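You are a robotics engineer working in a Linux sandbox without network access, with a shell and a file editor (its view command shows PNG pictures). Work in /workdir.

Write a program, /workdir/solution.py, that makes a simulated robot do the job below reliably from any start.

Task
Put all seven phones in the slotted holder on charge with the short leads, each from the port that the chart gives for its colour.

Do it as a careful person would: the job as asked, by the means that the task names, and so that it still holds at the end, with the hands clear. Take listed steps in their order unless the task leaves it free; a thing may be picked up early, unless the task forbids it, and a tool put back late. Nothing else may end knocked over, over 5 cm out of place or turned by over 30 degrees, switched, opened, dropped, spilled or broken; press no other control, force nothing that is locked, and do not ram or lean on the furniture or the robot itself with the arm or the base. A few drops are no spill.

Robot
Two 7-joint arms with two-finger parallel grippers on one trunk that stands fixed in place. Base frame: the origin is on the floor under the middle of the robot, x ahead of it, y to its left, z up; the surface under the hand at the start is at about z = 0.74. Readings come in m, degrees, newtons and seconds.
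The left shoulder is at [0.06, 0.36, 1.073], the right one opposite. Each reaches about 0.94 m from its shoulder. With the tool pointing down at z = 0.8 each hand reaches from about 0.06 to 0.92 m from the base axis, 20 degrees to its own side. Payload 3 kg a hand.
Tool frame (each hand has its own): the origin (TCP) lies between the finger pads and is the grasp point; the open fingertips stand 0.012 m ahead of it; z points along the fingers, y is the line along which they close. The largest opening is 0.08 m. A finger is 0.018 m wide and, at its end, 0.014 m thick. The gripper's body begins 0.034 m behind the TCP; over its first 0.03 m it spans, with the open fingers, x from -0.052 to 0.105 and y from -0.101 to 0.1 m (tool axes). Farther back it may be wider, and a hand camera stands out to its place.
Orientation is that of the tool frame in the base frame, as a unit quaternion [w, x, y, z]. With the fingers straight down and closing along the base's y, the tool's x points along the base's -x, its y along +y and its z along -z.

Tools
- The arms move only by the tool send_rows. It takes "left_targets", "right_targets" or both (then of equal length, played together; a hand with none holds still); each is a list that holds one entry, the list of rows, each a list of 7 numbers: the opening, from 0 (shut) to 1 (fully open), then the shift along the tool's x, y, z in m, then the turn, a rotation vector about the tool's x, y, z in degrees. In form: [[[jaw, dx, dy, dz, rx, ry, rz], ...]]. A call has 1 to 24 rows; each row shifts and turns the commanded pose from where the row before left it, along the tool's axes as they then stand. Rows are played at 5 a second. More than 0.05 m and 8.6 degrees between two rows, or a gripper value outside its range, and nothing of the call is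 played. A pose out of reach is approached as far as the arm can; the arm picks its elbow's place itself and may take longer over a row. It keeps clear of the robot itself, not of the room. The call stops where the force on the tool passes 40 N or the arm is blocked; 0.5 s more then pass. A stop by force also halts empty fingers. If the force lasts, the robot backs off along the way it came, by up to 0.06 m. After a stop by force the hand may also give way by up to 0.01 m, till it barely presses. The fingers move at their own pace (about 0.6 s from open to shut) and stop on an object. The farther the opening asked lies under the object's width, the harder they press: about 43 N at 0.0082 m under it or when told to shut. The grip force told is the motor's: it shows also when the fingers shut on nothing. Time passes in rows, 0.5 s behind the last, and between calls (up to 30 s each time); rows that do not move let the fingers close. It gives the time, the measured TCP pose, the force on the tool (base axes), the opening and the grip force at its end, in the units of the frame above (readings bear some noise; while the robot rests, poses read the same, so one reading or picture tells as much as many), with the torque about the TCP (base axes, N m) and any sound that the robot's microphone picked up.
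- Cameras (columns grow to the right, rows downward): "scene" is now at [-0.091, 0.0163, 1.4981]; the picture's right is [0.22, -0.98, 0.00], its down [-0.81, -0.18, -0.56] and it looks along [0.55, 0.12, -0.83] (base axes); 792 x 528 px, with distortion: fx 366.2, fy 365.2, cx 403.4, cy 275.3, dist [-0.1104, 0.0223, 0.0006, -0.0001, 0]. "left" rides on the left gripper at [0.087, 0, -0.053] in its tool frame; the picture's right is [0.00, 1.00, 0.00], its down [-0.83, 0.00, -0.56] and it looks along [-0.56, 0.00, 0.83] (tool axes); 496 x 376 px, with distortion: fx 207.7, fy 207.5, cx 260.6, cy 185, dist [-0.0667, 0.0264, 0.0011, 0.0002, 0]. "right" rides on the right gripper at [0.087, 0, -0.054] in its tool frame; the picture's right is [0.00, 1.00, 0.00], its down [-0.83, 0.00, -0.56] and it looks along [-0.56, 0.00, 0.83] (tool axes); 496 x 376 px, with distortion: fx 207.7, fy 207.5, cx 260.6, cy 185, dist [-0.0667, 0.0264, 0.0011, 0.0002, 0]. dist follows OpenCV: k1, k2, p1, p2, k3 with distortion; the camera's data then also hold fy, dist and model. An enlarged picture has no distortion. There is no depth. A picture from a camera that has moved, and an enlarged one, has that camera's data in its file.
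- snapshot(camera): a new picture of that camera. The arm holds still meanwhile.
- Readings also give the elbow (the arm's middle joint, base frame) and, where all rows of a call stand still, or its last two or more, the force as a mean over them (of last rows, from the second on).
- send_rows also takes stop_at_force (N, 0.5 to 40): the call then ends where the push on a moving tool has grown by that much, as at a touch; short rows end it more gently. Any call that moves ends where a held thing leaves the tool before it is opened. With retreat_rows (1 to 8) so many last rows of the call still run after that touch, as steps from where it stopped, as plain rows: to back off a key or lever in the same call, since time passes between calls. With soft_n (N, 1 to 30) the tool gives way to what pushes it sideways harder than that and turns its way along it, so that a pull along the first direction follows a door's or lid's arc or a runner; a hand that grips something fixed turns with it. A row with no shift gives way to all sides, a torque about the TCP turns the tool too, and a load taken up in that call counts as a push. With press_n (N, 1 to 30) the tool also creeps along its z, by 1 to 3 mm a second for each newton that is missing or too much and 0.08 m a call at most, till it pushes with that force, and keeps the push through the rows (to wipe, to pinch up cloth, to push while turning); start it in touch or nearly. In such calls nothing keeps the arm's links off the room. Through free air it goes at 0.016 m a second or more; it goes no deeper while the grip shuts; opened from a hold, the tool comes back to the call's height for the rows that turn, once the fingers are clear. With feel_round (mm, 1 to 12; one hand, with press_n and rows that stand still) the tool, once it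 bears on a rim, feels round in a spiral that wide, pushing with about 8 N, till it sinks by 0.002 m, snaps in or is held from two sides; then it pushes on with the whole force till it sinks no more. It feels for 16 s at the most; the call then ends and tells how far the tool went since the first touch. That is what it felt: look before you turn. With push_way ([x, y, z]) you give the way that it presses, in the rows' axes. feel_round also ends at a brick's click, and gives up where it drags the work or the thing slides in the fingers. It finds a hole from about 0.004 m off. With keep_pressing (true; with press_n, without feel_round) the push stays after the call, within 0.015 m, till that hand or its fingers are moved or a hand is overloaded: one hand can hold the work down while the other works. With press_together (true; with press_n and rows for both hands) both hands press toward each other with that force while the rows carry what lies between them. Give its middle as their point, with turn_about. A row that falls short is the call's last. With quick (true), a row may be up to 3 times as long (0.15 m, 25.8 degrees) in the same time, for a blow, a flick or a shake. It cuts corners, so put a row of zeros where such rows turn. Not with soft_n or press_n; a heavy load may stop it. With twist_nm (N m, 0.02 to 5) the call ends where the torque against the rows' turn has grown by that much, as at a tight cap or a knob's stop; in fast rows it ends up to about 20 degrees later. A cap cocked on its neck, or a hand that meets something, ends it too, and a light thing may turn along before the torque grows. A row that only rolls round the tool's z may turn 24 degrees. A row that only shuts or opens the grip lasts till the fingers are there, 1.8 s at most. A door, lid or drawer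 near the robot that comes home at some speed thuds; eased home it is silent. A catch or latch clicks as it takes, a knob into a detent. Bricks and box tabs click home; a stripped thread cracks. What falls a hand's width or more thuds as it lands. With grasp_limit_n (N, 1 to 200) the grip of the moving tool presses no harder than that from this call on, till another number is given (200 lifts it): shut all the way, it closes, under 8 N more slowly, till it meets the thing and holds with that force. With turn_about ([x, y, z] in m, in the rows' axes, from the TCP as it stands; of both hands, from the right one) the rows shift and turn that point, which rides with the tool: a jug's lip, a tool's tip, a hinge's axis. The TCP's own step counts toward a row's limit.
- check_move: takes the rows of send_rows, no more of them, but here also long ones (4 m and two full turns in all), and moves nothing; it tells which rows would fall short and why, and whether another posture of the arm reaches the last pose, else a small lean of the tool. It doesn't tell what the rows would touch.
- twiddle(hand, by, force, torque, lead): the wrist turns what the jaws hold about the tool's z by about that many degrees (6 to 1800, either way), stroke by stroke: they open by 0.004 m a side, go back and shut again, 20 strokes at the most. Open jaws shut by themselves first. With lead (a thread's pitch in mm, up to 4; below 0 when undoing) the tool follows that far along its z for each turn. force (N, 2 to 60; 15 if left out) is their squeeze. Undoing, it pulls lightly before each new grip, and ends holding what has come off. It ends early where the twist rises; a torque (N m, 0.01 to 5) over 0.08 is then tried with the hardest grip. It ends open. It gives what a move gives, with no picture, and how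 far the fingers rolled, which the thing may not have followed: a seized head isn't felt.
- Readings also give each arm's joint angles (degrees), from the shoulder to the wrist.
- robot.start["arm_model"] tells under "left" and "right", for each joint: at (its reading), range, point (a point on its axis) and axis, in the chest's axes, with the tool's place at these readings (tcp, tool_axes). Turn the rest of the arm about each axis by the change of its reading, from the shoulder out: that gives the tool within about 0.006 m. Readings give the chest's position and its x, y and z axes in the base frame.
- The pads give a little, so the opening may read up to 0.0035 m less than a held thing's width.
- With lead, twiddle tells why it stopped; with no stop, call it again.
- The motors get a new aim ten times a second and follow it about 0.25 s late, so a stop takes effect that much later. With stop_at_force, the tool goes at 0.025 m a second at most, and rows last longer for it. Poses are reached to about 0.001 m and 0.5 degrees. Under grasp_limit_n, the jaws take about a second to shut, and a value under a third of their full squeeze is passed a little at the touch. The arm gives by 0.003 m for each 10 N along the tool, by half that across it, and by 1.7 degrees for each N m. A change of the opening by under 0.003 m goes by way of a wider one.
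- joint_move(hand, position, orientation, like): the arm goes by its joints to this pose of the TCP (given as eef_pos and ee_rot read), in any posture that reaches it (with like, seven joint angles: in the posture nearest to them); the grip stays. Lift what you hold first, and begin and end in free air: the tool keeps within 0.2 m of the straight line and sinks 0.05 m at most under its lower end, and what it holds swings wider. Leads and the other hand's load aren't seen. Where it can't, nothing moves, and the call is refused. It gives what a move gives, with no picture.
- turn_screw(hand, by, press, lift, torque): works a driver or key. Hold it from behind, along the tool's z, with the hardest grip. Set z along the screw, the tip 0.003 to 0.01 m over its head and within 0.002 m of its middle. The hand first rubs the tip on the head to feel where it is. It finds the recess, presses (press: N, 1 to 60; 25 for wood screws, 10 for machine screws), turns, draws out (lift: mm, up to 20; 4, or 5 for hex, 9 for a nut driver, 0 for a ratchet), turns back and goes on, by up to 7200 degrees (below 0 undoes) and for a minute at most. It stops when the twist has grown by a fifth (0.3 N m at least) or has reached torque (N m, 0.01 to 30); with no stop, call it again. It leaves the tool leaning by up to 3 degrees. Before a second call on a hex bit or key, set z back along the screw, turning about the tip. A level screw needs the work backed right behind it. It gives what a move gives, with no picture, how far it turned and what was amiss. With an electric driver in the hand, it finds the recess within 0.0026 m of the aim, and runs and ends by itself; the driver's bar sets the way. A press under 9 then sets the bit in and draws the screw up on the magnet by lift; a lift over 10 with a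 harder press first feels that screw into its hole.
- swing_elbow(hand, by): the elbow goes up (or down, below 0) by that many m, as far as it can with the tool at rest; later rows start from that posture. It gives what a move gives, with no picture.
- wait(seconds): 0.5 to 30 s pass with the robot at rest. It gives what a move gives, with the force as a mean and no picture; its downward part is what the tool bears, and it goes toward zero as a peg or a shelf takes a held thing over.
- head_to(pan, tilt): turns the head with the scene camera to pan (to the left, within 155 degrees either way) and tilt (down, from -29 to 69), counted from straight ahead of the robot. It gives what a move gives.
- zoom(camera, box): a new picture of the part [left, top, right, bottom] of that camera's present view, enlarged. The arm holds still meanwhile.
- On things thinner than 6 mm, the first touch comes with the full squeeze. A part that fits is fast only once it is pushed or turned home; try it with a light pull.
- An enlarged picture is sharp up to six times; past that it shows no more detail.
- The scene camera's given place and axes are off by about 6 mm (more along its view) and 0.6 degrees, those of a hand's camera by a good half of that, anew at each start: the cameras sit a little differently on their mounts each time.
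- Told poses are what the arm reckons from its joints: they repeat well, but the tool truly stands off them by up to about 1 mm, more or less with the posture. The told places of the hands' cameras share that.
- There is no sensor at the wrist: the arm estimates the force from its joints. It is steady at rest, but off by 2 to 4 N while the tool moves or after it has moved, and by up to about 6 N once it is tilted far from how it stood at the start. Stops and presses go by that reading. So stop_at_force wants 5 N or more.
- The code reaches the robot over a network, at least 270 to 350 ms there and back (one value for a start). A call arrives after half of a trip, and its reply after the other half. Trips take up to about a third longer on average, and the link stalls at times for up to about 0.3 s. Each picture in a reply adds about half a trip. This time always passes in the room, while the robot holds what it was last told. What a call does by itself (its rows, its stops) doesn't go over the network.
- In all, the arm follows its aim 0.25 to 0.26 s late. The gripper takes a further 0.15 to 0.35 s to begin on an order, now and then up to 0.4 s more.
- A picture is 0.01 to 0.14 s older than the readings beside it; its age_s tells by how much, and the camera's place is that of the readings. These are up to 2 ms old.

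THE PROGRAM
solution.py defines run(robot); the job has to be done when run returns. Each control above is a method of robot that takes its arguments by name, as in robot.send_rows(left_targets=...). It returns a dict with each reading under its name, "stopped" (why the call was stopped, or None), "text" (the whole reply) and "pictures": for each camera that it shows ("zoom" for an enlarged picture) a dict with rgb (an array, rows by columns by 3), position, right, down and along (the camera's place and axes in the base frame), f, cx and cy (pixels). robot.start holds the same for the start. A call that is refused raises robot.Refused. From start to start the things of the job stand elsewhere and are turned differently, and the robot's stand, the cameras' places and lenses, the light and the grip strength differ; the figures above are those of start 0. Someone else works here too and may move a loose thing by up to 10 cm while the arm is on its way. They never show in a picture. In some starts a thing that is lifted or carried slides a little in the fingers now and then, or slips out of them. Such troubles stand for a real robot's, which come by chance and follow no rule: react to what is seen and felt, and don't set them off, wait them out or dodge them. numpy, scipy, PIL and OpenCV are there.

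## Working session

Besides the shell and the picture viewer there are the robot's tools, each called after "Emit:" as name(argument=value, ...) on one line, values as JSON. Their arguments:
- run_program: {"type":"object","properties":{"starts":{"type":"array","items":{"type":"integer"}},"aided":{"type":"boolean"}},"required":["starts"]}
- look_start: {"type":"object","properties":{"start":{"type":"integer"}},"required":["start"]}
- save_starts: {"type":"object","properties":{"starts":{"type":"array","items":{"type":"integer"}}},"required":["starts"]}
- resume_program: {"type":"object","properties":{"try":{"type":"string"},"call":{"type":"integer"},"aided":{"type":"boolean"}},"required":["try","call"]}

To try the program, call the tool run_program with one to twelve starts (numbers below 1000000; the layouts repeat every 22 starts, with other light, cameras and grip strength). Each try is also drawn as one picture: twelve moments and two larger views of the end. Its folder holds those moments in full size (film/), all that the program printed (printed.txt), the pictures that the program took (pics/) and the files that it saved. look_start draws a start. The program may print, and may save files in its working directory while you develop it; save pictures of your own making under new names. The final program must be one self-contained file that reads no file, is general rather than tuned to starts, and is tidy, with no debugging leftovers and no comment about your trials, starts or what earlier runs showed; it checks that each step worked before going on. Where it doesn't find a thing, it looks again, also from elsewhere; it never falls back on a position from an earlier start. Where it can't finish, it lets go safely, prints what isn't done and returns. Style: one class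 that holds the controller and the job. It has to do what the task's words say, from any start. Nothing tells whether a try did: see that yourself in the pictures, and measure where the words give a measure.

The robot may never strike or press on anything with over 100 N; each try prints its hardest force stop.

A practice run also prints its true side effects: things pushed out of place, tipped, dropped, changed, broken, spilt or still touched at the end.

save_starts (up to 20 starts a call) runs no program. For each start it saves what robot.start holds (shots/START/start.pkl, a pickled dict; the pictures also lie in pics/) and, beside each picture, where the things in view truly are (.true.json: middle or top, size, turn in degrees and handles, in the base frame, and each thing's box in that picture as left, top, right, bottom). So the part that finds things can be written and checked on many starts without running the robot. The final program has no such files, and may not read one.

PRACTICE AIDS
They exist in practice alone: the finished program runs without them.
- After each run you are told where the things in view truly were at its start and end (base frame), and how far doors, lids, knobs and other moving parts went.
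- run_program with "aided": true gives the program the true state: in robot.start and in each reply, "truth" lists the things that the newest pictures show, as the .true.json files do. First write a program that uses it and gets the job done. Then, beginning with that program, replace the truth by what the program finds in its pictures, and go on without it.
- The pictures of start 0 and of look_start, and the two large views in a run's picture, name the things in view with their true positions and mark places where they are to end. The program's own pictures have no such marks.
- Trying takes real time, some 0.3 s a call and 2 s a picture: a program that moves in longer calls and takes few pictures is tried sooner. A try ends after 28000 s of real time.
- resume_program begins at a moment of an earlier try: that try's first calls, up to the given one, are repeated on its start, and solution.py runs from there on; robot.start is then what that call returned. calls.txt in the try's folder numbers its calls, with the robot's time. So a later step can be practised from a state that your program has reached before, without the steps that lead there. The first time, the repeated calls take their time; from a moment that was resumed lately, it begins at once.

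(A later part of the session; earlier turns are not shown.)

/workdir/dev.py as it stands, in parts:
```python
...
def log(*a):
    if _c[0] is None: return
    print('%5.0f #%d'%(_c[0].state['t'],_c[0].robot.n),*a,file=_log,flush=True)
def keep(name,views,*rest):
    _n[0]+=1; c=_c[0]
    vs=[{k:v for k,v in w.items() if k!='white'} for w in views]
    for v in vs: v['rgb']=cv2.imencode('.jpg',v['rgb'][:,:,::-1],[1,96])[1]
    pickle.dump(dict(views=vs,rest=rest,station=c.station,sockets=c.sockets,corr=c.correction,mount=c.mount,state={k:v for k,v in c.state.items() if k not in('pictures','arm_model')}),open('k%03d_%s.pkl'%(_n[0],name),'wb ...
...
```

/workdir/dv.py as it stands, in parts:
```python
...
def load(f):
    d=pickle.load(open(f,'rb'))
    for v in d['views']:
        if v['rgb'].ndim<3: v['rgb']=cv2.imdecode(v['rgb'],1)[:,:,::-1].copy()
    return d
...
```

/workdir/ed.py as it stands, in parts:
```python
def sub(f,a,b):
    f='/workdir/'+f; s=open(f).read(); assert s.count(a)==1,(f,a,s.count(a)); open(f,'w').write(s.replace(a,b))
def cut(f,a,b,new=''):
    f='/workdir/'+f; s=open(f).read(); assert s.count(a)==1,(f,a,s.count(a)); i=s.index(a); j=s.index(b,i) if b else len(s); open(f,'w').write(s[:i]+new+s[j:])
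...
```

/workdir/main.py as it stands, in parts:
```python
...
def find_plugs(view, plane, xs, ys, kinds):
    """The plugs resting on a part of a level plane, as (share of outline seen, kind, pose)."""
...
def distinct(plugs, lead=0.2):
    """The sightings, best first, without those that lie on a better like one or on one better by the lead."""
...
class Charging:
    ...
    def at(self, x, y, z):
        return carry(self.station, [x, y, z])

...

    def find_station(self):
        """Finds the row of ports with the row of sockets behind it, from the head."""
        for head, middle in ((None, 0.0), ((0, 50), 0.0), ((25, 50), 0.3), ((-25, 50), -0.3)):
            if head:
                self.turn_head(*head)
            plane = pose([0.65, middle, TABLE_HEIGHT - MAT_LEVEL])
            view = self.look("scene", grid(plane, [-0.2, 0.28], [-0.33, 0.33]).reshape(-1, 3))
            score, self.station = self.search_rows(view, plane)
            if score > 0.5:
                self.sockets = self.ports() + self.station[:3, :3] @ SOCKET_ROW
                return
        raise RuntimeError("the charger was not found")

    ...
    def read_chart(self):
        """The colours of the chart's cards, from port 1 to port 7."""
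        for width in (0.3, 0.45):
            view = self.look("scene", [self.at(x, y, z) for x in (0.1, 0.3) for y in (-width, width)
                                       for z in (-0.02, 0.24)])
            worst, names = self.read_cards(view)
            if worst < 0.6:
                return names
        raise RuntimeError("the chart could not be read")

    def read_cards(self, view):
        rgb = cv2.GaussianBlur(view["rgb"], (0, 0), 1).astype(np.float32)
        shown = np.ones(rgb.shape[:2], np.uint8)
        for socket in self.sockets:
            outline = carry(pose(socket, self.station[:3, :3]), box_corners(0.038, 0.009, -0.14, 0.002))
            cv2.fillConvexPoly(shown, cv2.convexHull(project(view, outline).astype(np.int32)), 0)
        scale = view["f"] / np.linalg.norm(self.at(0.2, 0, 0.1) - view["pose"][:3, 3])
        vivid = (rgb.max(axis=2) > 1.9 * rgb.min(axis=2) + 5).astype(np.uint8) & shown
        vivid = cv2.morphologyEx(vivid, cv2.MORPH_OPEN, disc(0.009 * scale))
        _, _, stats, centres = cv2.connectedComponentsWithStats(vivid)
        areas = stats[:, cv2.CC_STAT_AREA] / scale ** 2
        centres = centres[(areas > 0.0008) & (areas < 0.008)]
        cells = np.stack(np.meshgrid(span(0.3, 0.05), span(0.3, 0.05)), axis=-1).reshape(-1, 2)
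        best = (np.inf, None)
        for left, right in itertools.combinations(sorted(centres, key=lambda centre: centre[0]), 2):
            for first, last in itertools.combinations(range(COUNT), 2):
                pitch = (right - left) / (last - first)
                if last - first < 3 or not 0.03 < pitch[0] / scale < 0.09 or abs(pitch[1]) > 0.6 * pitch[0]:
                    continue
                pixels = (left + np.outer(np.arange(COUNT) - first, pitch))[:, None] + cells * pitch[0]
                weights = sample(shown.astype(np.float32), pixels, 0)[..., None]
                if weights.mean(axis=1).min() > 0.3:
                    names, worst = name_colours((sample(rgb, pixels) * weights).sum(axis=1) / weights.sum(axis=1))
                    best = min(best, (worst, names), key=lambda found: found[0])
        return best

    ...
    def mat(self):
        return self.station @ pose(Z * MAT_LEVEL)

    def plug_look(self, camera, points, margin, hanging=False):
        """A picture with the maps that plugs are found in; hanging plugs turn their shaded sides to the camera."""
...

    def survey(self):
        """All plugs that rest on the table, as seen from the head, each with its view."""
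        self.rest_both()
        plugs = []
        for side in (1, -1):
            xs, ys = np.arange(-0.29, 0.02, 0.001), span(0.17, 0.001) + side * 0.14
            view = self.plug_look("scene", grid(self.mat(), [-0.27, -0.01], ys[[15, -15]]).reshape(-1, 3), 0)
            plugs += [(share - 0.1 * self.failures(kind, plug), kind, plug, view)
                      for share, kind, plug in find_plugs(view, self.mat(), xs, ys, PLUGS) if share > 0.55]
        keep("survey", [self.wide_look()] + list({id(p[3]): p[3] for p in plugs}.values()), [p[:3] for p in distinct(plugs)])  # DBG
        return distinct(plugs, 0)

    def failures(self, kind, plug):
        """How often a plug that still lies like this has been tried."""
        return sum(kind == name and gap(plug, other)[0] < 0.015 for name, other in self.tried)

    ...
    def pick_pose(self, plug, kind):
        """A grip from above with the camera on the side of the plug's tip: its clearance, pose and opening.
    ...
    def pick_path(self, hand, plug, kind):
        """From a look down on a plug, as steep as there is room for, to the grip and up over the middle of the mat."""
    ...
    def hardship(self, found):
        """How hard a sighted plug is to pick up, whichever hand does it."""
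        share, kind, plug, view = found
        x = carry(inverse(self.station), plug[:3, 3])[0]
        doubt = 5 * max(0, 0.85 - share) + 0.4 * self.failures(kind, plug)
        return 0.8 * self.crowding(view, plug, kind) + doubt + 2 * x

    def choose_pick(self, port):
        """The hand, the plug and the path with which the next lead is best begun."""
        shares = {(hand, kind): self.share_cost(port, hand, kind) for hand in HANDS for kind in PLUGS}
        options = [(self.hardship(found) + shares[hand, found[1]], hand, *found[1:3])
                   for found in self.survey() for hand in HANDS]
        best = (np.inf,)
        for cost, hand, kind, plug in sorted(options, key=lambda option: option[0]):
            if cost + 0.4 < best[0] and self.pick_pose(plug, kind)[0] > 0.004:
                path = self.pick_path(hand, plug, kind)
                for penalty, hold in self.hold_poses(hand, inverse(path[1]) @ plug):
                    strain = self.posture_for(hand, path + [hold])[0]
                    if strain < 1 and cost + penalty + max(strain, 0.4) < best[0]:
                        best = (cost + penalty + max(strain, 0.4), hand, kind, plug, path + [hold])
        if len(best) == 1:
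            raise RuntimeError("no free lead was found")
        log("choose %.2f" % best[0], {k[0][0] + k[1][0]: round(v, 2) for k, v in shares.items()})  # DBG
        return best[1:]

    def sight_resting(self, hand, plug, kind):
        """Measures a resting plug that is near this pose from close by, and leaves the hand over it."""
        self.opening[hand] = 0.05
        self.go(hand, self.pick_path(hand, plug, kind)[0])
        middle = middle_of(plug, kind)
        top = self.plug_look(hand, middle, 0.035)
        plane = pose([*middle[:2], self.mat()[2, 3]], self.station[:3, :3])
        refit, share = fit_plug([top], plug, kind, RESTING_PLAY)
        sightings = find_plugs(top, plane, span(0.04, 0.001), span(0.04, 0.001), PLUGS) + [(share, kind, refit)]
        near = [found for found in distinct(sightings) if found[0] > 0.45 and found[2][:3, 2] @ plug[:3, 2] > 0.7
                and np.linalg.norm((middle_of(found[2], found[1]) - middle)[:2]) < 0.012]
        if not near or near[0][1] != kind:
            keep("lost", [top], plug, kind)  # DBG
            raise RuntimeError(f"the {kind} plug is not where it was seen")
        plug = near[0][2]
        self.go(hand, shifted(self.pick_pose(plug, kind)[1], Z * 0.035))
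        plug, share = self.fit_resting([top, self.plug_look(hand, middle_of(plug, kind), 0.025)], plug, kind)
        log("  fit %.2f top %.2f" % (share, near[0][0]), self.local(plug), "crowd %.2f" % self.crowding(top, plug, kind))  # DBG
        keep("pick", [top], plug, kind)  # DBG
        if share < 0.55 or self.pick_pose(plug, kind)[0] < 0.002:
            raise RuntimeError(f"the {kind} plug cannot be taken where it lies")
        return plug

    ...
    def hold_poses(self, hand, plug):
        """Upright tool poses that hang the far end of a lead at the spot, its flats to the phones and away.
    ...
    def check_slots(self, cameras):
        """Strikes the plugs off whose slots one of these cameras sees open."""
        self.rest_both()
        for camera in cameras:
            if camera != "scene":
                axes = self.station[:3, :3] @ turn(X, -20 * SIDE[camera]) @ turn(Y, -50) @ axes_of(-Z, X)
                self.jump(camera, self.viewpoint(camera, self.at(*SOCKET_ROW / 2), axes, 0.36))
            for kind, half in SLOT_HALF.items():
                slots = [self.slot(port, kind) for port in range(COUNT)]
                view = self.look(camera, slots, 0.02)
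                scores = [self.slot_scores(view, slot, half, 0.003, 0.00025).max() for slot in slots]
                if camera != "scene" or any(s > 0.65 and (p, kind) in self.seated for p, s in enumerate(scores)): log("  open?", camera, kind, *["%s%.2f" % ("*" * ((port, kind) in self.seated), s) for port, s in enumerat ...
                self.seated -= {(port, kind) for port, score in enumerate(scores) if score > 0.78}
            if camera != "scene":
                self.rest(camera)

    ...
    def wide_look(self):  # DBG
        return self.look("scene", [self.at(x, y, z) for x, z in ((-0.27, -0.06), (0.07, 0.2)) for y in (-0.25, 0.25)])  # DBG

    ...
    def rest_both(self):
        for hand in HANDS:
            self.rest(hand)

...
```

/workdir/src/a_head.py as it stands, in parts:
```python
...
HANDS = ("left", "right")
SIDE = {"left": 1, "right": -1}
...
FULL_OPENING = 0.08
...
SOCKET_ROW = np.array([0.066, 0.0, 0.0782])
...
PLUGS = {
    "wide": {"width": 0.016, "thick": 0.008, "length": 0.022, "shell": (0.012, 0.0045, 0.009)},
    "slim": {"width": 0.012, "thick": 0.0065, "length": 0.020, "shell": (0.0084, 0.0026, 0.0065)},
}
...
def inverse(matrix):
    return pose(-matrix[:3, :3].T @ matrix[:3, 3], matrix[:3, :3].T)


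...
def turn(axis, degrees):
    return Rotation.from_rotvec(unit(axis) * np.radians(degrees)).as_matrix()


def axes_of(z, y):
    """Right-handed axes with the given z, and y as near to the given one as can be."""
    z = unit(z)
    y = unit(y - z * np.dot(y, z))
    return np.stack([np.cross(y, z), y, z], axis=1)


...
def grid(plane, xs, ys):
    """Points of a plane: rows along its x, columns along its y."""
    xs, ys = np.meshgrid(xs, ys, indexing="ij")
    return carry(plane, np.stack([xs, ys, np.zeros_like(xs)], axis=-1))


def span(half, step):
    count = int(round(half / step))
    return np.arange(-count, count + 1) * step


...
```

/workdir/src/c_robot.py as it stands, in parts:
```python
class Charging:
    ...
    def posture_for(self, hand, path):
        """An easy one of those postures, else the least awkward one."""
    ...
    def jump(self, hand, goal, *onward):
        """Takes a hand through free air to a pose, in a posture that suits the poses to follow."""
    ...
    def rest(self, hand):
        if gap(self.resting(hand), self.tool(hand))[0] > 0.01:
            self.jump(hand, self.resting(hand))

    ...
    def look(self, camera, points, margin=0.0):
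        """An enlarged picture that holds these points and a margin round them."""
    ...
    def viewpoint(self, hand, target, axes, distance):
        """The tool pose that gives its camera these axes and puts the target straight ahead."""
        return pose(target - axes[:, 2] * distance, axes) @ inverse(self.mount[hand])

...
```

```bash
cd /workdir && cat src/b_plug.py; cat dev.py; cat ed.py mk.sh; cat test_pick.py test_fault.py
```

```text
def balanced(rgb):
    """A picture, smoothed and scaled so that its white things read 1 in all channels."""
    rgb = cv2.GaussianBlur(rgb.astype(np.float32), (0, 0), 0.6)
    least = rgb.min(axis=2)
    low, high = np.percentile(least, [98, 99.5])
    return rgb / np.maximum(np.median(rgb[(least >= low) & (least <= high)], axis=0), 1)


def whiteness(rgb):
    """About 1 on a lit plug or cable, about 0 on anything dark or coloured."""
    rgb = balanced(rgb)
    return np.clip(1.7 * rgb.min(axis=2) - 0.7 * rgb.max(axis=2), 0.04, 1.1)


def greyness(rgb):
    """About 1 on a plug or cable, lit or in shade, about 0 on the mat and on anything coloured."""
    rgb = cv2.GaussianBlur(balanced(rgb), (0, 0), 0.6) + 0.01
    return np.clip((0.5 - abs(np.log(rgb[..., 0] / rgb[..., 2]))) / 0.35, 0.04, 1)


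def tones(rgb):
    return np.log(cv2.GaussianBlur(rgb.astype(np.float32), (0, 0), 1) + 20)


def novelty(view, earlier):
    """About 1 on grey things that an earlier view from the same place does not show, about 0 elsewhere."""
    pixels = np.indices(view["rgb"].shape[1::-1]).T
    before = sample(earlier["rgb"], project(earlier, earlier["pose"][:3, 3] + rays(view, pixels)))
    change = tones(view["rgb"]) - tones(before)
    rgb = cv2.GaussianBlur(balanced(view["rgb"]), (0, 0), 1) + 0.03
    red, green, blue = np.log(rgb).transpose(2, 0, 1)
    cues = (np.linalg.norm(change - np.median(change, axis=(0, 1)), axis=2) / 0.15, rgb.mean(axis=2) / 0.12 - 1,
            (0.5 - abs(red - blue - 0.05)) / 0.3, (0.2 - abs(2 * green - red - blue)) / 0.12)
    return np.clip(cues, 0.04, 1).prod(axis=0)


@functools.cache
def plug_parts(kind):
    """Corner points of a plug's convex parts: body, strain relief, shell, start of the cable."""
    size, rounding = PLUGS[kind], 0.0012
    ball = np.array([unit(way) for way in itertools.product((-1, 0, 1), repeat=3) if any(way)])
    core = box_corners(size["width"] / 2 - rounding, size["thick"] / 2 - rounding,
                       rounding - size["length"], -rounding)
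    angles = np.radians(np.arange(0, 360, 30))
    ring = np.stack([np.cos(angles), np.sin(angles), 0 * angles], axis=1)
    rear, end = -Z * size["length"], -Z * (size["length"] + RELIEF)
    return ((core[:, None] + ball * rounding).reshape(-1, 3),
            np.vstack([ring * 0.003 + rear, ring * 0.0024 + end]),
            box_corners(size["shell"][0] / 2, size["shell"][1] / 2, 0, size["shell"][2]),
            np.vstack([ring * CABLE_RADIUS + end, ring * CABLE_RADIUS + end - Z * 0.01]))


def hull_of(view, points):
    """The points that make the outline of a convex thing in a view, and their pixels."""
    pixels = project(view, points)
    order = cv2.convexHull(pixels.astype(np.float32), returnPoints=False)[:, 0]
    return points[order], pixels[order]


def outward(pixels):
    sides = np.roll(pixels, -1, axis=0) - pixels
    lengths = np.maximum(np.hypot(*sides.T), 1e-9)
    return sides[:, ::-1] * [1, -1] / lengths[:, None], lengths


def plug_outline(view, plug, kind):
    """Points on the outline of a plug's white parts, with their outward ways in the picture."""
    scale = view["f"] / np.linalg.norm(plug[:3, 3] - view["pose"][:3, 3])
    hulls = [hull_of(view, carry(plug, part)) for part in plug_parts(kind)]
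    covers = hulls + [hull_of(view, cover) for cover in view.get("covers", [])]
    outline = []
    for index, (points, pixels) in enumerate(hulls[:3 if "shade" in view else 2]):
        normals, lengths = outward(pixels)
        ends = np.cumsum(lengths)
        places = np.arange(0, ends[-1], 0.0009 * scale)
        side = np.searchsorted(ends, places, "right")
        back = ((ends[side] - places) / lengths[side])[:, None]
        spots = points[side] * back + np.roll(points, -1, axis=0)[side] * (1 - back)
        seen = project(view, spots)
        free = in_picture(view, seen, 3)
        for _, cover in covers[:index] + covers[index + 1:]:
            free &= ((seen[:, None] - cover) * outward(cover)[0]).sum(axis=2).max(axis=1) > 0.0004 * scale
        outline.append((spots[free], normals[side][free]))
    return np.vstack([part[0] for part in outline]), np.vstack([part[1] for part in outline]), scale


def edge_drops(view, pixels, across):
    """How much the picture changes at these pixels as it does at a plug's edge, going out along a way.

    A view's "white" map says where a plug may be. Its "shade" map, grey or in colour, shows edges before light things.
    """
    inner, outer = (np.sqrt(sample(view["white"], pixels + way)) for way in (-across, across))
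    if "shade" not in view:
        return inner - outer
    change = sample(view["shade"], pixels + across) - sample(view["shade"], pixels - across)
    if view["shade"].ndim == 3:
        return 1.5 * inner * np.linalg.norm(change, axis=-1)
    return np.maximum(0.6 * (inner - outer), inner * outer * abs(change))


def outline_edges(view, plug, kind, reach):
    """For each outline point: how far out the nearest white-to-dark edge lies (m), and its strength."""
    points, normals, scale = plug_outline(view, plug, kind)
    if not len(points):
        return points, normals, np.zeros(0), np.zeros(0), scale
    step = max(0.00012, 0.5 / scale)
    offsets, across = span(reach, step), normals[:, None] * scale
    drops = edge_drops(view, project(view, points)[:, None] + across * offsets[:, None], across * 2 * step)
    drops = cv2.blur(drops, (3, 1))
    best = (drops * (1 - 0.6 * (offsets / (reach + step)) ** 2)).argmax(axis=1)
    return points, normals, offsets[best], np.clip(drops[np.arange(len(best)), best] / 0.3, 0, 1), scale


def fit_plug(views, plug, kind, freedom, slack=0.0001):
    """Fits a plug's pose to its outline in the views; gives it and the share of the outline that is there.

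    freedom says how far the guess may be off: along its own axes (m) and about them (degrees).
    slack says how far each view may be off by itself (m, at the plug).
    """
    def moved():
        return [dict(view, centre=view["centre"] + slip * view["f"] / gap(plug, view["pose"])[0])
                for view, slip in zip(views, change[6:].reshape(-1, 2))]

    centre = pose(-Z * PLUGS[kind]["length"] / 2)
    guess, change = plug @ centre, np.zeros(6 + 2 * len(views))
    stiffness = np.diag((0.002 / np.r_[freedom[:3], np.radians(freedom[3:]), [slack] * 2 * len(views)]) ** 2)
    for reach in (0.003, 0.002, 0.0015, 0.001, 0.0007, 0.0007):
        normal, pull = stiffness.copy(), -stiffness @ change
        for view, own in zip(moved(), np.eye(len(views))):
            points, ways, offsets, strengths, scale = outline_edges(view, plug, kind, reach)
            sight = points - view["pose"][:3, 3]
            depth = sight @ view["pose"][:3, 2]
            across = ways @ view["pose"][:3, :2].T
            across = across - np.outer((across * sight).sum(axis=1) / depth, view["pose"][:3, 2])
            across = (across * (view["f"] / scale / depth)[:, None]) @ guess[:3, :3]
            levers = carry(inverse(guess), points) - change[:3]
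            slopes = np.hstack([across, np.cross(levers, across), np.kron(own, ways)])
            weights = strengths ** 2 / (1 + (2 * offsets / reach) ** 2)
            normal += slopes.T @ (slopes * weights[:, None])
            pull += slopes.T @ (offsets * weights)
        change = change + np.linalg.solve(normal, pull)
        plug = guess @ nudge(change[:6]) @ inverse(centre)
    trust = np.exp(-(change[6:].reshape(-1, 2) ** 2).sum(axis=1) / 0.004 ** 2)
    fit_plug.last = ([outline_share(view, plug, kind) for view in moved()], change[6:] * 1000, moved()) if slack > 0.001 else 0  # DBG
    return plug, float(np.mean(trust * [outline_share(view, plug, kind) for view in moved()]))


def outline_share(view, plug, kind):
    """How well a plug shows in a view, 0 to 1: its sides, its two ends, and nothing white ahead of it."""
    points, ways, offsets, strengths, scale = outline_edges(view, plug, kind, 0.0015)
    if len(offsets) < 15:
        return 0.0
    size = PLUGS[kind]
    there = strengths * np.exp(-0.5 * (offsets / (0.0004 + 0.7 / scale)) ** 2)
    along = carry(inverse(plug), points)[:, 2]
    weights = np.where((along > -0.001) | (along < 0.001 - size["length"]), 1.6, 1.0)
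    ahead = carry(plug, [[[x, 0, size["shell"][2] + z] for x in (-0.002, 0, 0.002) for z in (0.004, 0.006)]])
    blocked = np.mean(sample(view["white"], project(view, ahead), 0) > 0.4)
    inside = project(view, points[along > -size["length"]]) - ways[along > -size["length"]] * 0.0011 * scale
    filled = np.mean(sample(view["white"], inside[None], 0) > 0.25) if len(inside) else 0
    return float(np.average(there, weights=weights) * (1 - 0.2 * blocked) * min(1, filled / 0.9))


def lying(kind, middle, heading, roll=0.0):
    """The pose of a plug that rests with its middle over this point of a level surface."""
    size = PLUGS[kind]
    axes = turn(Z, heading) @ axes_of(X, Z) @ turn(Z, roll)
    height = (abs(axes[2, 0]) * size["width"] + abs(axes[2, 1]) * size["thick"]) / 2
    return pose(middle + Z * height + axes[:, 2] * size["length"] / 2, axes)


def middle_of(plug, kind):
    return carry(plug, -Z * PLUGS[kind]["length"] / 2)


def plug_template(sight, plug, kind, step):
    """Weights that score how well a plug near the origin fits the x-y plane, seen along this line of sight."""
    count = 2 * int(0.03 / step) + 1
    masks = []
    for part in plug_parts(kind):
        points = carry(plug, part)
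        flat = points[:, :2] - np.outer(points[:, 2], sight[:2] / sight[2])
        corners = cv2.convexHull(np.round((flat[:, ::-1] / step + count // 2) * 16).astype(np.int32))
        masks.append(cv2.fillConvexPoly(np.zeros((count, count), np.uint8), corners, 1, shift=4))
    body, relief, shell, cable = masks
    inside = cv2.erode(body, disc(1)) + 1.5 * (relief | cable) * (1 - body) + 0.4 * shell * (1 - body)
    whole = body | relief | shell | cable
    ring = cv2.dilate(body | relief | shell, disc(0.0025 / step)) * (1 - whole)
    ring = ring * (1 + 1.5 * cv2.dilate(shell, disc(0.003 / step)))
    return (inside / inside.sum() - ring / ring.sum()).astype(np.float32)


def find_plugs(view, plane, xs, ys, kinds):
    """The plugs resting on a part of a level plane, as (share of outline seen, kind, pose)."""
    step = xs[1] - xs[0]
    pixels = project(view, grid(shifted(plane, Z * PLAN_HEIGHT), xs, ys))
    plan = np.clip((sample(view["white"], pixels, 0) - 0.28) / 0.2, 0, 1)
    sight = carry(inverse(plane), view["pose"][:3, 3]) - [xs.mean(), ys.mean(), 0]
    guesses = []
    for kind in kinds:
        options = list(itertools.product(range(0, 360, 12), (0, 45, 90, 135)))
        templates = (plug_template(sight, lying(kind, -Z * PLAN_HEIGHT, *option), kind, step) for option in options)
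        scores = np.array([cv2.filter2D(plan, -1, template, borderType=cv2.BORDER_CONSTANT) for template in templates])
        best = scores.max(axis=0)
        for row, column in np.argwhere((best == cv2.dilate(best, disc(0.004 / step))) & (best > 0.52)):
            near = scores[:, max(row - 2, 0):row + 3, max(column - 2, 0):column + 3].max(axis=(1, 2))
            for roll, choice in enumerate(near.reshape(-1, 4).argmax(axis=0)):
                if near[4 * choice + roll] > best[row, column] - 0.15:
                    middle = np.array([xs[row], ys[column], 0])
                    guesses.append((kind, plane @ lying(kind, middle, *options[4 * choice + roll])))
    fitted = []
    for kind, guess in guesses:
        plug, share = fit_plug([view], guess, kind, RESTING_PLAY)
        fitted.append((share, kind, plug))
    for _, kind, plug in distinct(found for found in fitted if 0.5 < found[0] < 0.85):
        plug, share = fit_plug([view], plug @ pose(-Z * PLUGS[kind]["length"], turn(Y, 180)), kind, RESTING_PLAY)
        fitted.append((share, kind, plug))
    return distinct(found for found in fitted if found[0] > 0.45)


def distinct(plugs, lead=0.2):
    """The sightings, best first, without those that lie on a better like one or on one better by the lead."""
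    kept = []
    for found in sorted(plugs, key=lambda found: -found[0]):
        share, kind, plug = found[:3]
        rivals = [other for other in kept
                  if other[0] > share + lead or other[1] == kind and other[2][:3, 2] @ plug[:3, 2] > 0.5]
        if all(np.linalg.norm(middle_of(plug, kind) - middle_of(other[2], other[1])) > 0.013 for other in rivals):
            kept.append(found)
    return kept


def area_scores(view, plane, sides, plugs, kind):
    """For plugs at a plane's origin: how well they cover grey, with none round them, when shifted on the plane."""
    plan = sample(view["white"], project(view, grid(plane, sides, sides)), 0)
    for plug in plugs:
        yield cv2.filter2D(plan, -1, plug_template(Z, inverse(plane) @ plug, kind, sides[1] - sides[0]))


def edge_scores(view, plane, sides, plugs, kind):
    """For plugs at a plane's origin: how well their outlines lie on edges, when shifted on the plane."""
    shifts = project(view, grid(plane, sides, sides)).reshape(-1, 2) - project(view, plane[:3, 3])
    for plug in plugs:
        points, normals, scale = plug_outline(view, plug, kind)
        pixels = project(view, np.vstack([points[::2], plane[:3, 3]]))[:, None] + shifts
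        drops = edge_drops(view, pixels, np.vstack([normals[::2], [0, 0]])[:, None] * scale * 0.0006)
        yield np.clip(drops, -0.2, 0.3).mean(axis=0).reshape(len(sides), -1)


def search_plug(views, plugs, shifts, kind, scorer, freedom):
    """The best fit to a plug, from those of the poses and of a grid of shifts that score highest."""
    middle, cell = middle_of(plugs[0], kind), np.linalg.norm(shifts[0, 1] - shifts[0, 0])
    sides, scores = span(1.05 * np.linalg.norm(shifts[0, 0]), 0.001), 0
    for view in views:
        sight = view["pose"][:3, 3] - middle
        plane = pose(middle, axes_of(sight, Z))
        local = shifts @ plane[:3, :3]
        places = (local[..., 1::-1] / (1 - local[..., 2:] / np.linalg.norm(sight)) - sides[0]) / 0.001
        scores += np.array([sample(score, places) for score in scorer(view, plane, sides, plugs, kind)])
    shifts, scores, fits = shifts.reshape(-1, 3), scores.reshape(len(plugs), -1), []
    for _ in range(6):
        option, place = np.unravel_index(scores.argmax(), scores.shape)
        slack = 0.0012 if len(views) > 1 else 0.0003
        fits.append(fit_plug(views, shifted(plugs[option], shifts[place]), kind, freedom, slack))
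        scores[:, np.linalg.norm(shifts - shifts[place], axis=1) < 2.1 * cell] = -9
    return max(fits, key=lambda fit: fit[1])


def turned(plug, kind, turns):
    """A plug's pose, turned about its middle: about its z, then its x, then its y."""
    pivot = pose(-Z * PLUGS[kind]["length"] / 2)
    return [plug @ pivot @ pose(axes=turn(Z, yaw) @ turn(X, tip) @ turn(Y, lean)) @ inverse(pivot)
            for yaw, tip, lean in turns]


def tilted(point, kind, spacing, rolls):
    """Poses of a plug with its middle at a point: tip down, and tilted every way until it is level."""
    return [pose(point, turn(Z, way) @ turn(X, tilt) @ DOWN @ turn(Z, roll)) @ pose(Z * PLUGS[kind]["length"] / 2)
            for tilt in range(0, 91, spacing) for roll in range(0, 180, 180 // rolls)
            for way in np.linspace(0, 360, 1 + int(360 / spacing * np.sin(np.radians(tilt))), endpoint=False)]


def find_hanging(views, point, kind):
    """The plug that hangs with its middle near a point: its pose and the share of its outline seen.

    If none hangs straight there, the search takes in more room and all the ways that a kink may turn it.
    """
    def search(plugs, scorer, reach, cell, play=10):
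        shifts = np.stack(np.meshgrid(*[span(reach, cell)] * 3), axis=-1).reshape(len(span(reach, cell)), -1, 3)
        plug, share = search_plug(views, plugs, shifts, kind, scorer, (0.006,) * 3 + (play, play, 25))
        return plug, share * all(in_picture(view, project(view, middle_of(plug, kind))) for view in views)

    def refined(*fits):
        plug = max(fits, key=lambda fit: fit[1])[0]
        turns = itertools.product(range(0, 180, 18), (-11, 0, 11), (-11, 0, 11))
        return [*fits, search(turned(plug, kind, turns), edge_scores, 0.007, 0.001)]

    tilts = ((0, 0), (18, 0), (-18, 0), (0, 20), (0, -20), (0, 42), (0, -42))
    turns = [(yaw, *tilt) for yaw in range(0, 180, 30) for tilt in tilts]
    straight = pose(point - Z * PLUGS[kind]["length"] / 2, DOWN)
    fits = refined(search(turned(straight, kind, turns), area_scores, 0.046, 0.002))
    if max(share for _, share in fits) < 0.58:
        rough = search(tilted(point + Z * 0.025, kind, 30, 3), area_scores, 0.063, 0.003, 15)
        fits += refined(rough, search(tilted(middle_of(rough[0], kind), kind, 22, 4), area_scores, 0.014, 0.002, 15))
    return max(fits, key=lambda fit: fit[1])


def find_held(view, guess, kind):
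    """A plug that may have slid between the pads that hold its flats: its pose and the share seen."""
    shifts = grid(pose(axes=guess[:3, :3] @ turn(X, 90)), span(0.009, 0.001), span(0.009, 0.001))
    plugs = turned(guess, kind, [(0, 0, lean) for lean in range(-36, 37, 6)])
    return search_plug([view], plugs, shifts, kind, edge_scores, (0.008, 0.0001, 0.008, 1, 30, 1))


def rear_grip(lean=LEAN):
    """Tool pose in a plug's frame for a grip on its flats from behind, the hand leaning to its -x side."""
    axes = axes_of(turn(Y, lean) @ Z, -Y)
    corner = GRIP_FRONT - FINGER_HALF * np.sin(np.radians(lean))
    return pose(Z * corner - axes[:, 2] * FINGER_TIP, axes)


def grip_lean(plug):
    """The angle between the fingers and a plug that sits like this in the tool's frame."""
    return np.degrees(np.arctan2(plug[0, 2], plug[2, 2]))


def fit_to_insert(plug):
    """Whether a plug that sits like this in the tool's frame can be pushed into a slot."""
    corner = carry(inverse(plug), [FINGER_HALF, 0, FINGER_TIP])
    return LEAN - 24 < grip_lean(plug) < LEAN + 16 and corner[2] < -0.003


def hand_boxes(opening):
    """The hand as boxes in the tool frame: middles and half sizes."""
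    boxes = [((-0.026, 0.026), (-0.101, 0.101), (-0.11, -0.034)),
             ((-0.052, 0.0), (-0.026, 0.026), (-0.11, -0.046)),
             ((0.07, 0.105), (-0.017, 0.017), (-0.085, -0.044)),
             ((0.03, 0.09), (-0.01, 0.01), (-0.13, -0.07)),
             ((-0.048, 0.048), (-0.048, 0.048), (-0.26, -0.11))]
    for side in (-1, 1):
        boxes += [((-FINGER_HALF, FINGER_HALF), (side * opening / 2, side * (opening / 2 + thick)), reach)
                  for thick, reach in ((FINGER_THICK, (-0.008, FINGER_TIP)), (0.026, (-0.034, -0.008)))]
    boxes = np.array(boxes)
    return boxes.mean(axis=2), abs(np.diff(boxes, axis=2)[..., 0]) / 2


@functools.cache
def hand_points(opening):
    """Points along the edges of the hand's boxes."""
    points = []
    for middle, half in zip(*hand_boxes(opening)):
        for axis in range(3):
            lines = [np.linspace(-size, size, int(size / 0.005) + 2 if index == axis else 2)
                     for index, size in enumerate(half)]
            points += [middle + point for point in itertools.product(*lines)]
    return np.array(points)


def box_distance(points, middles, halves):
    """The least distance from the points to the boxes; below 0 inside one."""
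    out = abs(points[:, None] - middles) - halves
    return (np.linalg.norm(np.maximum(out, 0), axis=2) + np.minimum(out.max(axis=2), 0)).min()


import pickle,time,traceback,re
np.set_printoptions(precision=1,suppress=True,linewidth=250,legacy='1.25')
_n=[0]; _c=[None]; _log=open('log.txt','w'); _calls=open('moves.txt','w')
def log(*a):
    if _c[0] is None: return
    print('%5.0f #%d'%(_c[0].state['t'],_c[0].robot.n),*a,file=_log,flush=True)
def keep(name,views,*rest):
    _n[0]+=1; c=_c[0]
    vs=[{k:v for k,v in w.items() if k!='white'} for w in views]
    for v in vs: v['rgb']=cv2.imencode('.jpg',v['rgb'][:,:,::-1],[1,96])[1]
    pickle.dump(dict(views=vs,rest=rest,station=c.station,sockets=c.sockets,corr=c.correction,mount=c.mount,state={k:v for k,v in c.state.items() if k not in('pictures','arm_model')}),open('k%03d_%s.pkl'%(_n[0],name),'wb'))
_truth=[None]; MOST_TROUBLES=14
def truth(c,p):
    if _truth[0] is None: return
    T=[t for t in _truth[0] if 'plug' in str(t.get('name',''))]
    if T:
        key=[k for k in T[0] if k in('centre',)][0]
        t=min(T,key=lambda t:np.linalg.norm(np.array(t[key])-p)); log('    truth',((np.array(t[key])-p)*1000).round(1),'yaw',t.get('yaw'),'tilt',t.get('tilt'))
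class Spy:
    def __init__(s,r): s.r=r; s.n=0; s.start=r.start; s.Refused=r.Refused
    def __getattr__(s,name):
        f=getattr(s.r,name)
        def g(**k):
            s.n+=1; c=_c[0]; pred={}
            if name=='send_rows' and 'press_n' not in k:
                for h in HANDS:
                    if h+'_targets' in k and len(k[h+'_targets'][0])>1:
                        q=c.joints(h); T=c.forward(h,q)[0]; big=0; low=99
                        for r in k[h+'_targets'][0]:
                            T=T@nudge(np.r_[r[1:4],np.radians(r[4:])]); q2=c.solve(h,T,q,8)[0]; big=max(big,np.degrees(abs(q2-q).max())); q=q2; low=min(low,abs(np.degrees(q[5])))
                        pred[h]=(q,big,low)
            try: o=f(**k)
            except Exception as e:
                print(s.n,name,'REFUSED',e,file=_calls,flush=True); raise
            if o.get('truth'): _truth[0]=o['truth']
            if 'pop' in o.get('text','') or 'thud' in o.get('text',''): log('HEARD',re.findall(r'heard[^\n]*',o['text']))
            if 'left_joint angles' in o:
                hs=[h for h in HANDS if h+'_targets' in k or k.get('hand')==h]
                for h,(q,big,low) in pred.items():
                    off=abs(np.degrees(q)-o[h+'_joint angles']).max()
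                    if off>35 and not o['stopped']: log('  DRIFT',h,'%.0f'%off,np.degrees(q).round(),np.round(o[h+'_joint angles']),'step %.0f q6 %.0f'%(big,low))
                heard=['(%.0f %.0f)'%p[1:] for p in pred.values()]+re.findall(r'heard[^\n]*',o['text'])
                print(s.n,'%.1f'%o['t'],name[:5],*['%s n%d p%s q%s F%s w%.4f'%(h[0],len(k.get(h+'_targets',[[]])[0]),np.round(o[h+'_eef_pos'],3).tolist(),np.round(o[h+'_joint angles']).astype(int).tolist(),o[h+'_wrist_force'],o[h+'_width']) for h in hs],(o['stopped'] or '')[:110],*heard,'FAR' if 'as far as the arm can' in o['text'] else '',file=_calls,flush=True)
            return o
        return g
def run(robot):
    c=_c[0]=Charging(Spy(robot)); t0=time.time()
    try: c.run()
    except Exception as e:
        log(traceback.format_exc()[-900:]); print('EXC',repr(e)[:200])
    print('real time %.0f'%(time.time()-t0))
def sub(f,a,b):
    f='/workdir/'+f; s=open(f).read(); assert s.count(a)==1,(f,a,s.count(a)); open(f,'w').write(s.replace(a,b))
def cut(f,a,b,new=''):
    f='/workdir/'+f; s=open(f).read(); assert s.count(a)==1,(f,a,s.count(a)); i=s.index(a); j=s.index(b,i) if b else len(s); open(f,'w').write(s[:i]+new+s[j:])
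A,B,C,D,E=['src/%s.py'%n for n in ('a_head','b_plug','c_robot','d_station','e_leads')]
#!/bin/bash
cd /workdir; cat src/*.py > main.py; cat main.py $@ > solution.py; python3 -m py_compile solution.py && wc -l solution.py

def _run(self):
    self.prepare()
    for n in range(4):
        found=[f for f in self.survey() if f[0]>0.7]
        loc=lambda f:carry(inverse(self.station),f[2][:3,3])
        f=max([f for f in found if f[1]==('slim' if n%2==0 else 'wide') and self.clearance(self.pick_pose(f[2],f[1]),.026)>.003],key=lambda f:loc(f)[0])
        _,kind,plug,view=f; hand='left' if loc(f)[1]>0 else 'right'
        log('crowd',self.crowding(view,plug,kind))
        if self.attempt(self.pick,hand,kind,plug,self.pick_path(hand,plug,kind)) and n==3:
            self.hang(hand); self.take_hanging(OTHER[hand]); break
        if self.held:
            self.go(hand,shifted(self.aim[hand],[-.06+.02*n,0,-.09]))
        self.let_go(hand,.03); self.go(hand,shifted(self.aim[hand],[0,0,.1]))
    keep('end',[self.wide_look()])
Charging.run=_run

import random
MOST_TROUBLES=12
_o={n:getattr(Charging,n) for n in('hang','carry_both','inspect','pick_pose','connect','press_in','pick')}
F={'type':None,'force':None}
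def _drop(s,h,why):
    log('INJECT',why,h); s.grip(h,.03); s.state=s.robot.wait(seconds=.5); s.grip(h,0); F['type']=None; raise RuntimeError('injected '+why)
def _hang(s,h):
    if F['type']=='whole' and not s.held[h]['ready']:
        hold=min(s.hold_poses(h,s.held[h]['plug']),key=lambda o:o[0]+max(.4,s.strain(h,s.joints(h),[o[1]])))[1]
        f=random.choice([.3,.6,1]); s.bring(h,between(s.aim[h],hold,f)); _drop(s,h,'whole %.1f'%f)
    _o['hang'](s,h)
def _carry(s,p):
    _o['carry_both'](s,p)
    if F['type'] in('slim1','wide1') and all(l['ready'] for l in s.held.values()):
        _drop(s,[h for h,l in s.held.items() if l['kind']==F['type'][:4]][0],F['type'])
def _inspect(s,h):
    if F['type']==s.held[h]['kind']+'2': _drop(s,h,F['type'])
    _o['inspect'](s,h)
def _press(s,h,a,b):
    if F['type']=='wide3' and OTHER[h] in s.held:
        o=OTHER[h]; log('INJECT wide3'); s.grip(o,.03); s.grip(o,0); F['type']=None
    return _o['press_in'](s,h,a,b)
def _pose(s,plug,kind):
    r=_o['pick_pose'](s,plug,kind)
    if F['force']:
        real=itertools.product
        class I:
            def __getattr__(_,n): return getattr(_it,n)
            def product(_,*a,**k): return [F['force']] if a and isinstance(a[0],range) and a[0]==range(-32,33,8) else real(*a,**k)
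        globals()['itertools']=I()
        try: r2=_o['pick_pose'](s,plug,kind)
        finally: globals()['itertools']=_it
        if r2[0]>.007: return r2
    return r
_it=itertools
def _pick(s,*a):
    try: _o['pick'](s,*a)
    finally: F['force']=None
def _connect(s,port):
    F['type']=F['plan'].pop(0) if F['plan'] else None
    F['force']=(random.choice([-32,-24,24,32]),random.choice([-35,-21,0,14])); log('PLAN',F['type'],F['force'])
    return _o['connect'](s,port)
def _undone(s): return [p for p in F['ports'] if len(s.plugged(p))<2]
Charging.hang=_hang; Charging.carry_both=_carry; Charging.inspect=_inspect; Charging.pick_pose=_pose; Charging.connect=_connect; Charging.press_in=_press; Charging.pick=_pick; Charging.undone=_undone
_run0=run
def run(robot):
    random.seed(float(np.sum(robot.start['pictures']['scene']['rgb'])))
    F['plan']=['whole',random.choice(['wide2','wide3']),random.choice(['slim1','wide1','slim2','whole'])]; random.shuffle(F['plan'])
    F['ports']=sorted(random.sample(range(7),3))
    _run0(robot)
```

```bash
cd /workdir && cat dv.py t52.py t55.py hv.py; python3 mkfinal.py; cp solution.py keep_final1.py
```

```text
import json,glob,cv2,numpy as np,pickle
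from main import *
np.set_printoptions(precision=4,suppress=True,linewidth=200)
class R: start=pickle.load(open('/workdir/shots/0/start.pkl','rb'))
def loadview(png,camera='scene'):
    j=json.load(open(png[:-4]+'.json')); P=camera_pose(j)
    return dict(camera=camera,told=P,pose=P,rgb=cv2.imread(png)[:,:,::-1].copy(),f=j['f'],centre=np.array([j['cx'],j['cy']]))
from tile import tile
def show(ims,cols=3,w=None,out='viz/a.png'):
    o=[]
    for i in ims:
        if isinstance(i,dict): i=i['rgb']
        if i.dtype!=np.uint8: i=np.clip(i,0,255).astype(np.uint8)
        o.append(np.ascontiguousarray(i[:,:,::-1] if i.ndim==3 else np.dstack([i]*3)))
    tile(o,out,cols,w)
def draw(view,plugs,mag=1):
    im=cv2.resize(view['rgb'],None,fx=mag,fy=mag,interpolation=cv2.INTER_CUBIC)
    for share,kind,plug in plugs:
        col=(255,0,0) if kind=='wide' else (0,200,0)
        for part in plug_parts(kind)[:3]:
            px=hull_of(view,carry(plug,part))[1]
            cv2.polylines(im,[np.round(((px+.5)*mag-.5)*16).astype(np.int32)],True,col,1,cv2.LINE_AA,4)
        u=project(view,carry(plug,[0,0,.012]))*mag
        roll=np.degrees(np.arctan2(plug[2,0],plug[2,1]))%180
        cv2.putText(im,'%.2f r%d'%(share,roll),(int(u[0]),int(u[1])),0,.45,(255,255,0),1,cv2.LINE_AA)
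    return im
def load(f):
    d=pickle.load(open(f,'rb'))
    for v in d['views']:
        if v['rgb'].ndim<3: v['rgb']=cv2.imdecode(v['rgb'],1)[:,:,::-1].copy()
    return d
def ctl(d):
    c=Charging(R); c.station=d['station']; c.sockets=d['sockets']; c.state=d['state']; c.correction=d['corr']; c.mount=d['mount']; return c
from dv import *
import main
main.log=lambda *a:print(*a); main.keep=lambda *a:0
d=load('runs/025_start6/k007_survey.pkl'); c=ctl(d)
V=[v for v in d['views'][1:]]
for v in V: v['white']=whiteness(v['rgb'])
it=iter(V*9)
c.rest_both=lambda:0; c.plug_look=lambda *a:next(it); c.wide_look=lambda:0
for k in range(3):
    S=c.survey(); print([(round(s,2),k,c.local(p)[:12],round(c.hardship((s,k,p,v)),2)) for s,k,p,v in S])
    c.tried+=[(S[0][1],S[0][2])]
d=load('runs/025_start7/k005_lost.pkl'); c=ctl(d); top=d['views'][0]; top['white']=whiteness(top['rgb'])
c.go=lambda *a:0; c.plug_look=lambda *a:top
c.sight_resting('right',*d['rest'])
src=open('t28.py').read(); exec(src[:src.index('for xy in')])
import random
main.truth=lambda *a:0
# the drop harness on the kinematic stand-in
g=dict(vars(main)); g['Charging']=K; g['run']=None; g['log']=print; exec(open('test_drop.py').read(),g); g['RATE']=1/60
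K.travel_=K.travel; o=g['_o']['travel']; g['_o']['travel']=lambda s,p,*a,**k:o(s,p)
class Rb:
    Refused=KeyError
    def wait(s,**k): return c.state
for xy in((0.568,0.115),(0.568,0.065)):
  for port in(0,2):
    c=make(xy); c.tag=''; c.robot=Rb(); LOG.clear()
    for h in HANDS: c.rest(h)
    c.held['left']={'kind':'wide','plug':inverse(rear_grip(90))@pose(axes=turn(Z,90)),'ready':False}
    for _ in range(9):
        if len(c.plugged(port))==2: break
        try: c.advance(port)
        except RuntimeError as e: print('ERR',e); c.recover()
    print(xy,port,*[l.strip().replace('bring ','b').replace('stages ','S') for l in LOG if not l.startswith(('step','  taken','  grip'))],sep=' ')
import sys
from dv import *
ims=[]
for a in sys.argv[2:]:
    f,_,sel=a.partition(':')
    for f in sorted(glob.glob('runs/'+f+'.pkl')):
        d=load(f); r=d['rest']; P=[(0,r[1],r[0])] if len(r)>1 and isinstance(r[1],str) and 'n' not in sel else []
        for i,v in enumerate(d['views']):
            if sel.strip('n') and str(i) not in sel: continue
            im=draw(v,P); cv2.putText(im,f[5:-4].replace('start',''),(4,14),0,.5,(255,255,0),1,cv2.LINE_AA); ims.append(im)
c=int(sys.argv[1]); show(ims,c,1560//c if c>1 else None)
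1695 lines
```

View /workdir/start0/pics/000_scene.png

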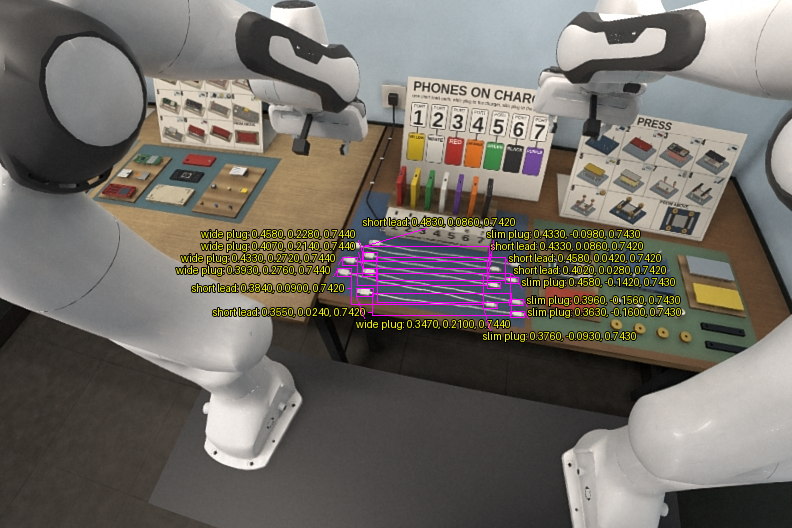

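```bash
cd /workdir && cat t28.py; python3 - <<'E'
import json,glob
for s in (0,3,7,12):
    f=glob.glob('shots/%d/pics/*scene.true.json'%s)
    if not f: continue
    d=json.load(open(f[0]))
    d=d if isinstance(d,list) else d.get('things',d)
    print(s,[ (t['name'],t.get('centre') or t.get('top'),t.get('size')) for t in d if 'plug' not in t['name'] and 'phone' not in t['name'] and 'lead' not in t['name']][:12])
E
```

```text
# dry run of the choreography with a kinematic stand-in
from dv import *
import main,time,sys
LOG=[]
main.log=lambda *a:LOG.append(' '.join(map(str,a))); main.keep=lambda *a:0
class K(Charging):
    def joints(s,h): return s.J[h]
    def tool(s,h): return s.aim[h]
    def move_joints(s,h,g,j): s.J[h]=j; s.aim[h]=g
    def travel(s,paths,**o):
        for h,p in paths.items():
            st=s.strain(h,s.J[h],list(p)); 
            if st>.7: LOG.append('%s:%s%.2f'%(s.tag,h[0],st))
            here=s.aim[h]
            for g in p:
                n=steps_between(here,g,.04,8)
                for k in range(n): s.J[h]=s.solve(h,between(here,g,(k+1)/n),s.J[h],8)[0]
                here=g
            s.aim[h]=here
        return True
    def stages(s,h,g,j,p):
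        o=Charging.stages(s,h,g,j,p)
        if p>.031 and (not o or len(o)>2): LOG.append('j:%s%s'%(s.tag,len(o)))
        return o
    def grip(s,h,o): pass
    def holding(s,h): return True
    def wide_look(s): return 0
K.aim={}
def make(xy):
    c=K.__new__(K); b=Charging(R); c.__dict__.update(b.__dict__); c.J={h:b.joints(h) for h in HANDS}
    c.station=pose([*xy,0.802]); c.sockets=c.ports()+SOCKET_ROW; c.targets=c.sockets[[1,3,0,5,2,6,4]]; return c
K.inspect=lambda s,h:0
def press(s,h,a,seated): s.go(h,seated); return True
K.press_in=press
K.measure_hanging=lambda s,h,k:pose(s.spot(h)-Z*.01,turn(Z,-90*SIDE[h]+(24*SIDE[h] if s.held[OTHER[h]]['ready'] else 0))@axes_of(-Z,-Y))
K.width=lambda s,h:.007
for xy in ((0.568,0.115),(0.568,0.065),(0.568,-0.085),(0.618,-0.035),(0.718,0.065),(0.718,-0.085)):
    c=make(xy); c.tag=''; print(xy)
    for n,port in enumerate(range(7)):
        LOG.clear(); c.held={}
        for h in HANDS: c.rest(h)
        sh={(h,k):c.share_cost(port,h,k) for h in HANDS for k in PLUGS}; opts=[]
        for (h,k),s in sh.items():
            sd=1 if k=='wide' else -1; plug=c.mat()@lying(k,np.array([-.22+.03*n,.19*sd,0]),90*sd); path=c.pick_path(h,plug,k)
            for pen,hold in c.hold_poses(h,inverse(path[1])@plug): opts.append((s+pen+max(.4,c.posture_for(h,path+[hold])[0]),h,k,plug,path+[hold]))
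        cost,h,k,plug,path=min(opts,key=lambda o:o[0])
        try:
            c.tag='pick'; c.jump(h,*path); c.go(h,*path[1:4]); c.held[h]={'kind':k,'plug':inverse(path[1])@plug,'ready':False}
            for c.tag in 'hang','over','slim','wide': c.advance(port)
        except RuntimeError as e: LOG.append('ERR %s %s'%(c.tag,e))
        print('  ',port+1,h[0],k,'%.2f/%.2f'%(cost,sh[h,k]),*[l.strip().replace('bring ','b').replace('stages ','S') for l in LOG if not l.startswith(('step','  taken'))],sep=' ')
0 []
3 []
7 []
12 []
```

```bash
cd /workdir && cp -r src src_old4 && cat > p14.py <<'E'
from ed import *
sub(D,'''    def find_station(self):''','''    def overlook(self, camera, target, tilt, distance):
        """Gives a camera a free view of a target. A hand brings it there from its own side; idle hands rest."""
        for hand in HANDS:
            if hand != camera:
                self.rest(hand)
        if camera in HANDS:
            axes = self.station[:3, :3] @ turn(X, -20 * SIDE[camera]) @ turn(Y, -tilt) @ axes_of(-Z, X)
            self.opening[camera] = FULL_OPENING
            self.jump(camera, self.viewpoint(camera, target, axes, distance))

    def find_station(self):''')
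cut(D,'''        for width in (0.3, 0.45):''','''    def read_cards(''','''        for camera, width in (("scene", 0.3), ("scene", 0.45), ("left", 0.3), ("right", 0.3)):
            self.overlook(camera, self.at(0.2, 0, 0.1), 60, 0.42)
            view = self.look(camera, [self.at(x, y, z) for x in (0.1, 0.3) for y in (-width, width)
                                      for z in (-0.02, 0.24)])
            worst, names = self.read_cards(view)
            log("chart", camera, "%.2f" % worst, names)  # DBG
            keep("chart", [view])  # DBG
            if worst < 0.6:
                upside_down = view["pose"][:3, 0] @ self.station[:3, 1] > 0
                return names[::-1] if upside_down else names
        raise RuntimeError("the chart could not be read")

''')
sub(D,'''    def read_cards(self, view):
''','''    def read_cards(self, view):
        """The row of seven coloured cards that fits a view best: its worst unlikeness, its colours from the left."""
''')
cut(E,'''    def survey(self):''','''    def failures(''','''    def survey(self, cameras, beyond):
        """The plugs that rest on the mat or so far beyond it, each with its view. Each camera takes one half."""
        plugs = []
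        for camera, side in zip(cameras, (1, -1)):
            xs, ys = np.arange(-0.29, 0.02 + beyond, 0.001), span(0.17, 0.001) + side * (0.14 + beyond)
            area = grid(self.mat(), xs[[20, -30]], ys[[15, -15]]).reshape(-1, 3)
            self.overlook(camera, area.mean(axis=0), 10, 0.36)
            view = self.plug_look(camera, area, 0)
            plugs += [(share - 0.1 * self.failures(kind, plug), kind, plug, view)
                      for share, kind, plug in find_plugs(view, self.mat(), xs, ys, PLUGS) if share > 0.55]
        self.rest_both()
        keep("survey", [self.wide_look()] + list({id(p[3]): p[3] for p in plugs}.values()), [p[:3] for p in distinct(plugs)])  # DBG
        return distinct([found for found in plugs if found[0] > 0.4], 0)

''')
cut(E,'''        options = [(self.hardship(found) + shares''','''    def sight_resting(''','''        best = (np.inf,)
        for search in ((["scene"] * 2, 0), (HANDS, 0), (HANDS, 0.08)):
            options = [(self.hardship(found) + shares[hand, found[1]], hand, *found[1:3])
                       for found in self.survey(*search) for hand in HANDS]
            for cost, hand, kind, plug in sorted(options, key=lambda option: option[0]):
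                if cost + 0.4 < best[0] and self.pick_pose(plug, kind)[0] > 0.004:
                    path = self.pick_path(hand, plug, kind)
                    for penalty, hold in self.hold_poses(hand, inverse(path[1]) @ plug):
                        strain = self.posture_for(hand, path + [hold])[0]
                        if strain < 1 and cost + penalty + max(strain, 0.4) < best[0]:
                            best = (cost + penalty + max(strain, 0.4), hand, kind, plug, path + [hold])
            if best[1:]:
                log("choose %.2f" % best[0], {k[0][0] + k[1][0]: round(v, 2) for k, v in shares.items()})  # DBG
                return best[1:]
        raise RuntimeError("no free lead was found")

''')
sub(E,'''        self.rest_both()
        for camera in cameras:
            if camera != "scene":
                axes = self.station[:3, :3] @ turn(X, -20 * SIDE[camera]) @ turn(Y, -50) @ axes_of(-Z, X)
                self.jump(camera, self.viewpoint(camera, self.at(*SOCKET_ROW / 2), axes, 0.36))
''','''        for camera in cameras:
            self.overlook(camera, self.at(*SOCKET_ROW / 2), 50, 0.36)
''')
sub(E,'''            if camera != "scene":
                self.rest(camera)
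''','')
E
python3 p14.py && ./mk.sh dev.py && grep -n "self.opening" src/c_robot.py
```

```text
1804 solution.py
9:        self.opening = {hand: self.state[hand + "_width"] for hand in HANDS}
129:        numbers = [min(1.0, self.opening[hand] / FULL_OPENING), *shift, *np.degrees(rotation_between(a, b))]
240:        self.opening[hand] = opening
```

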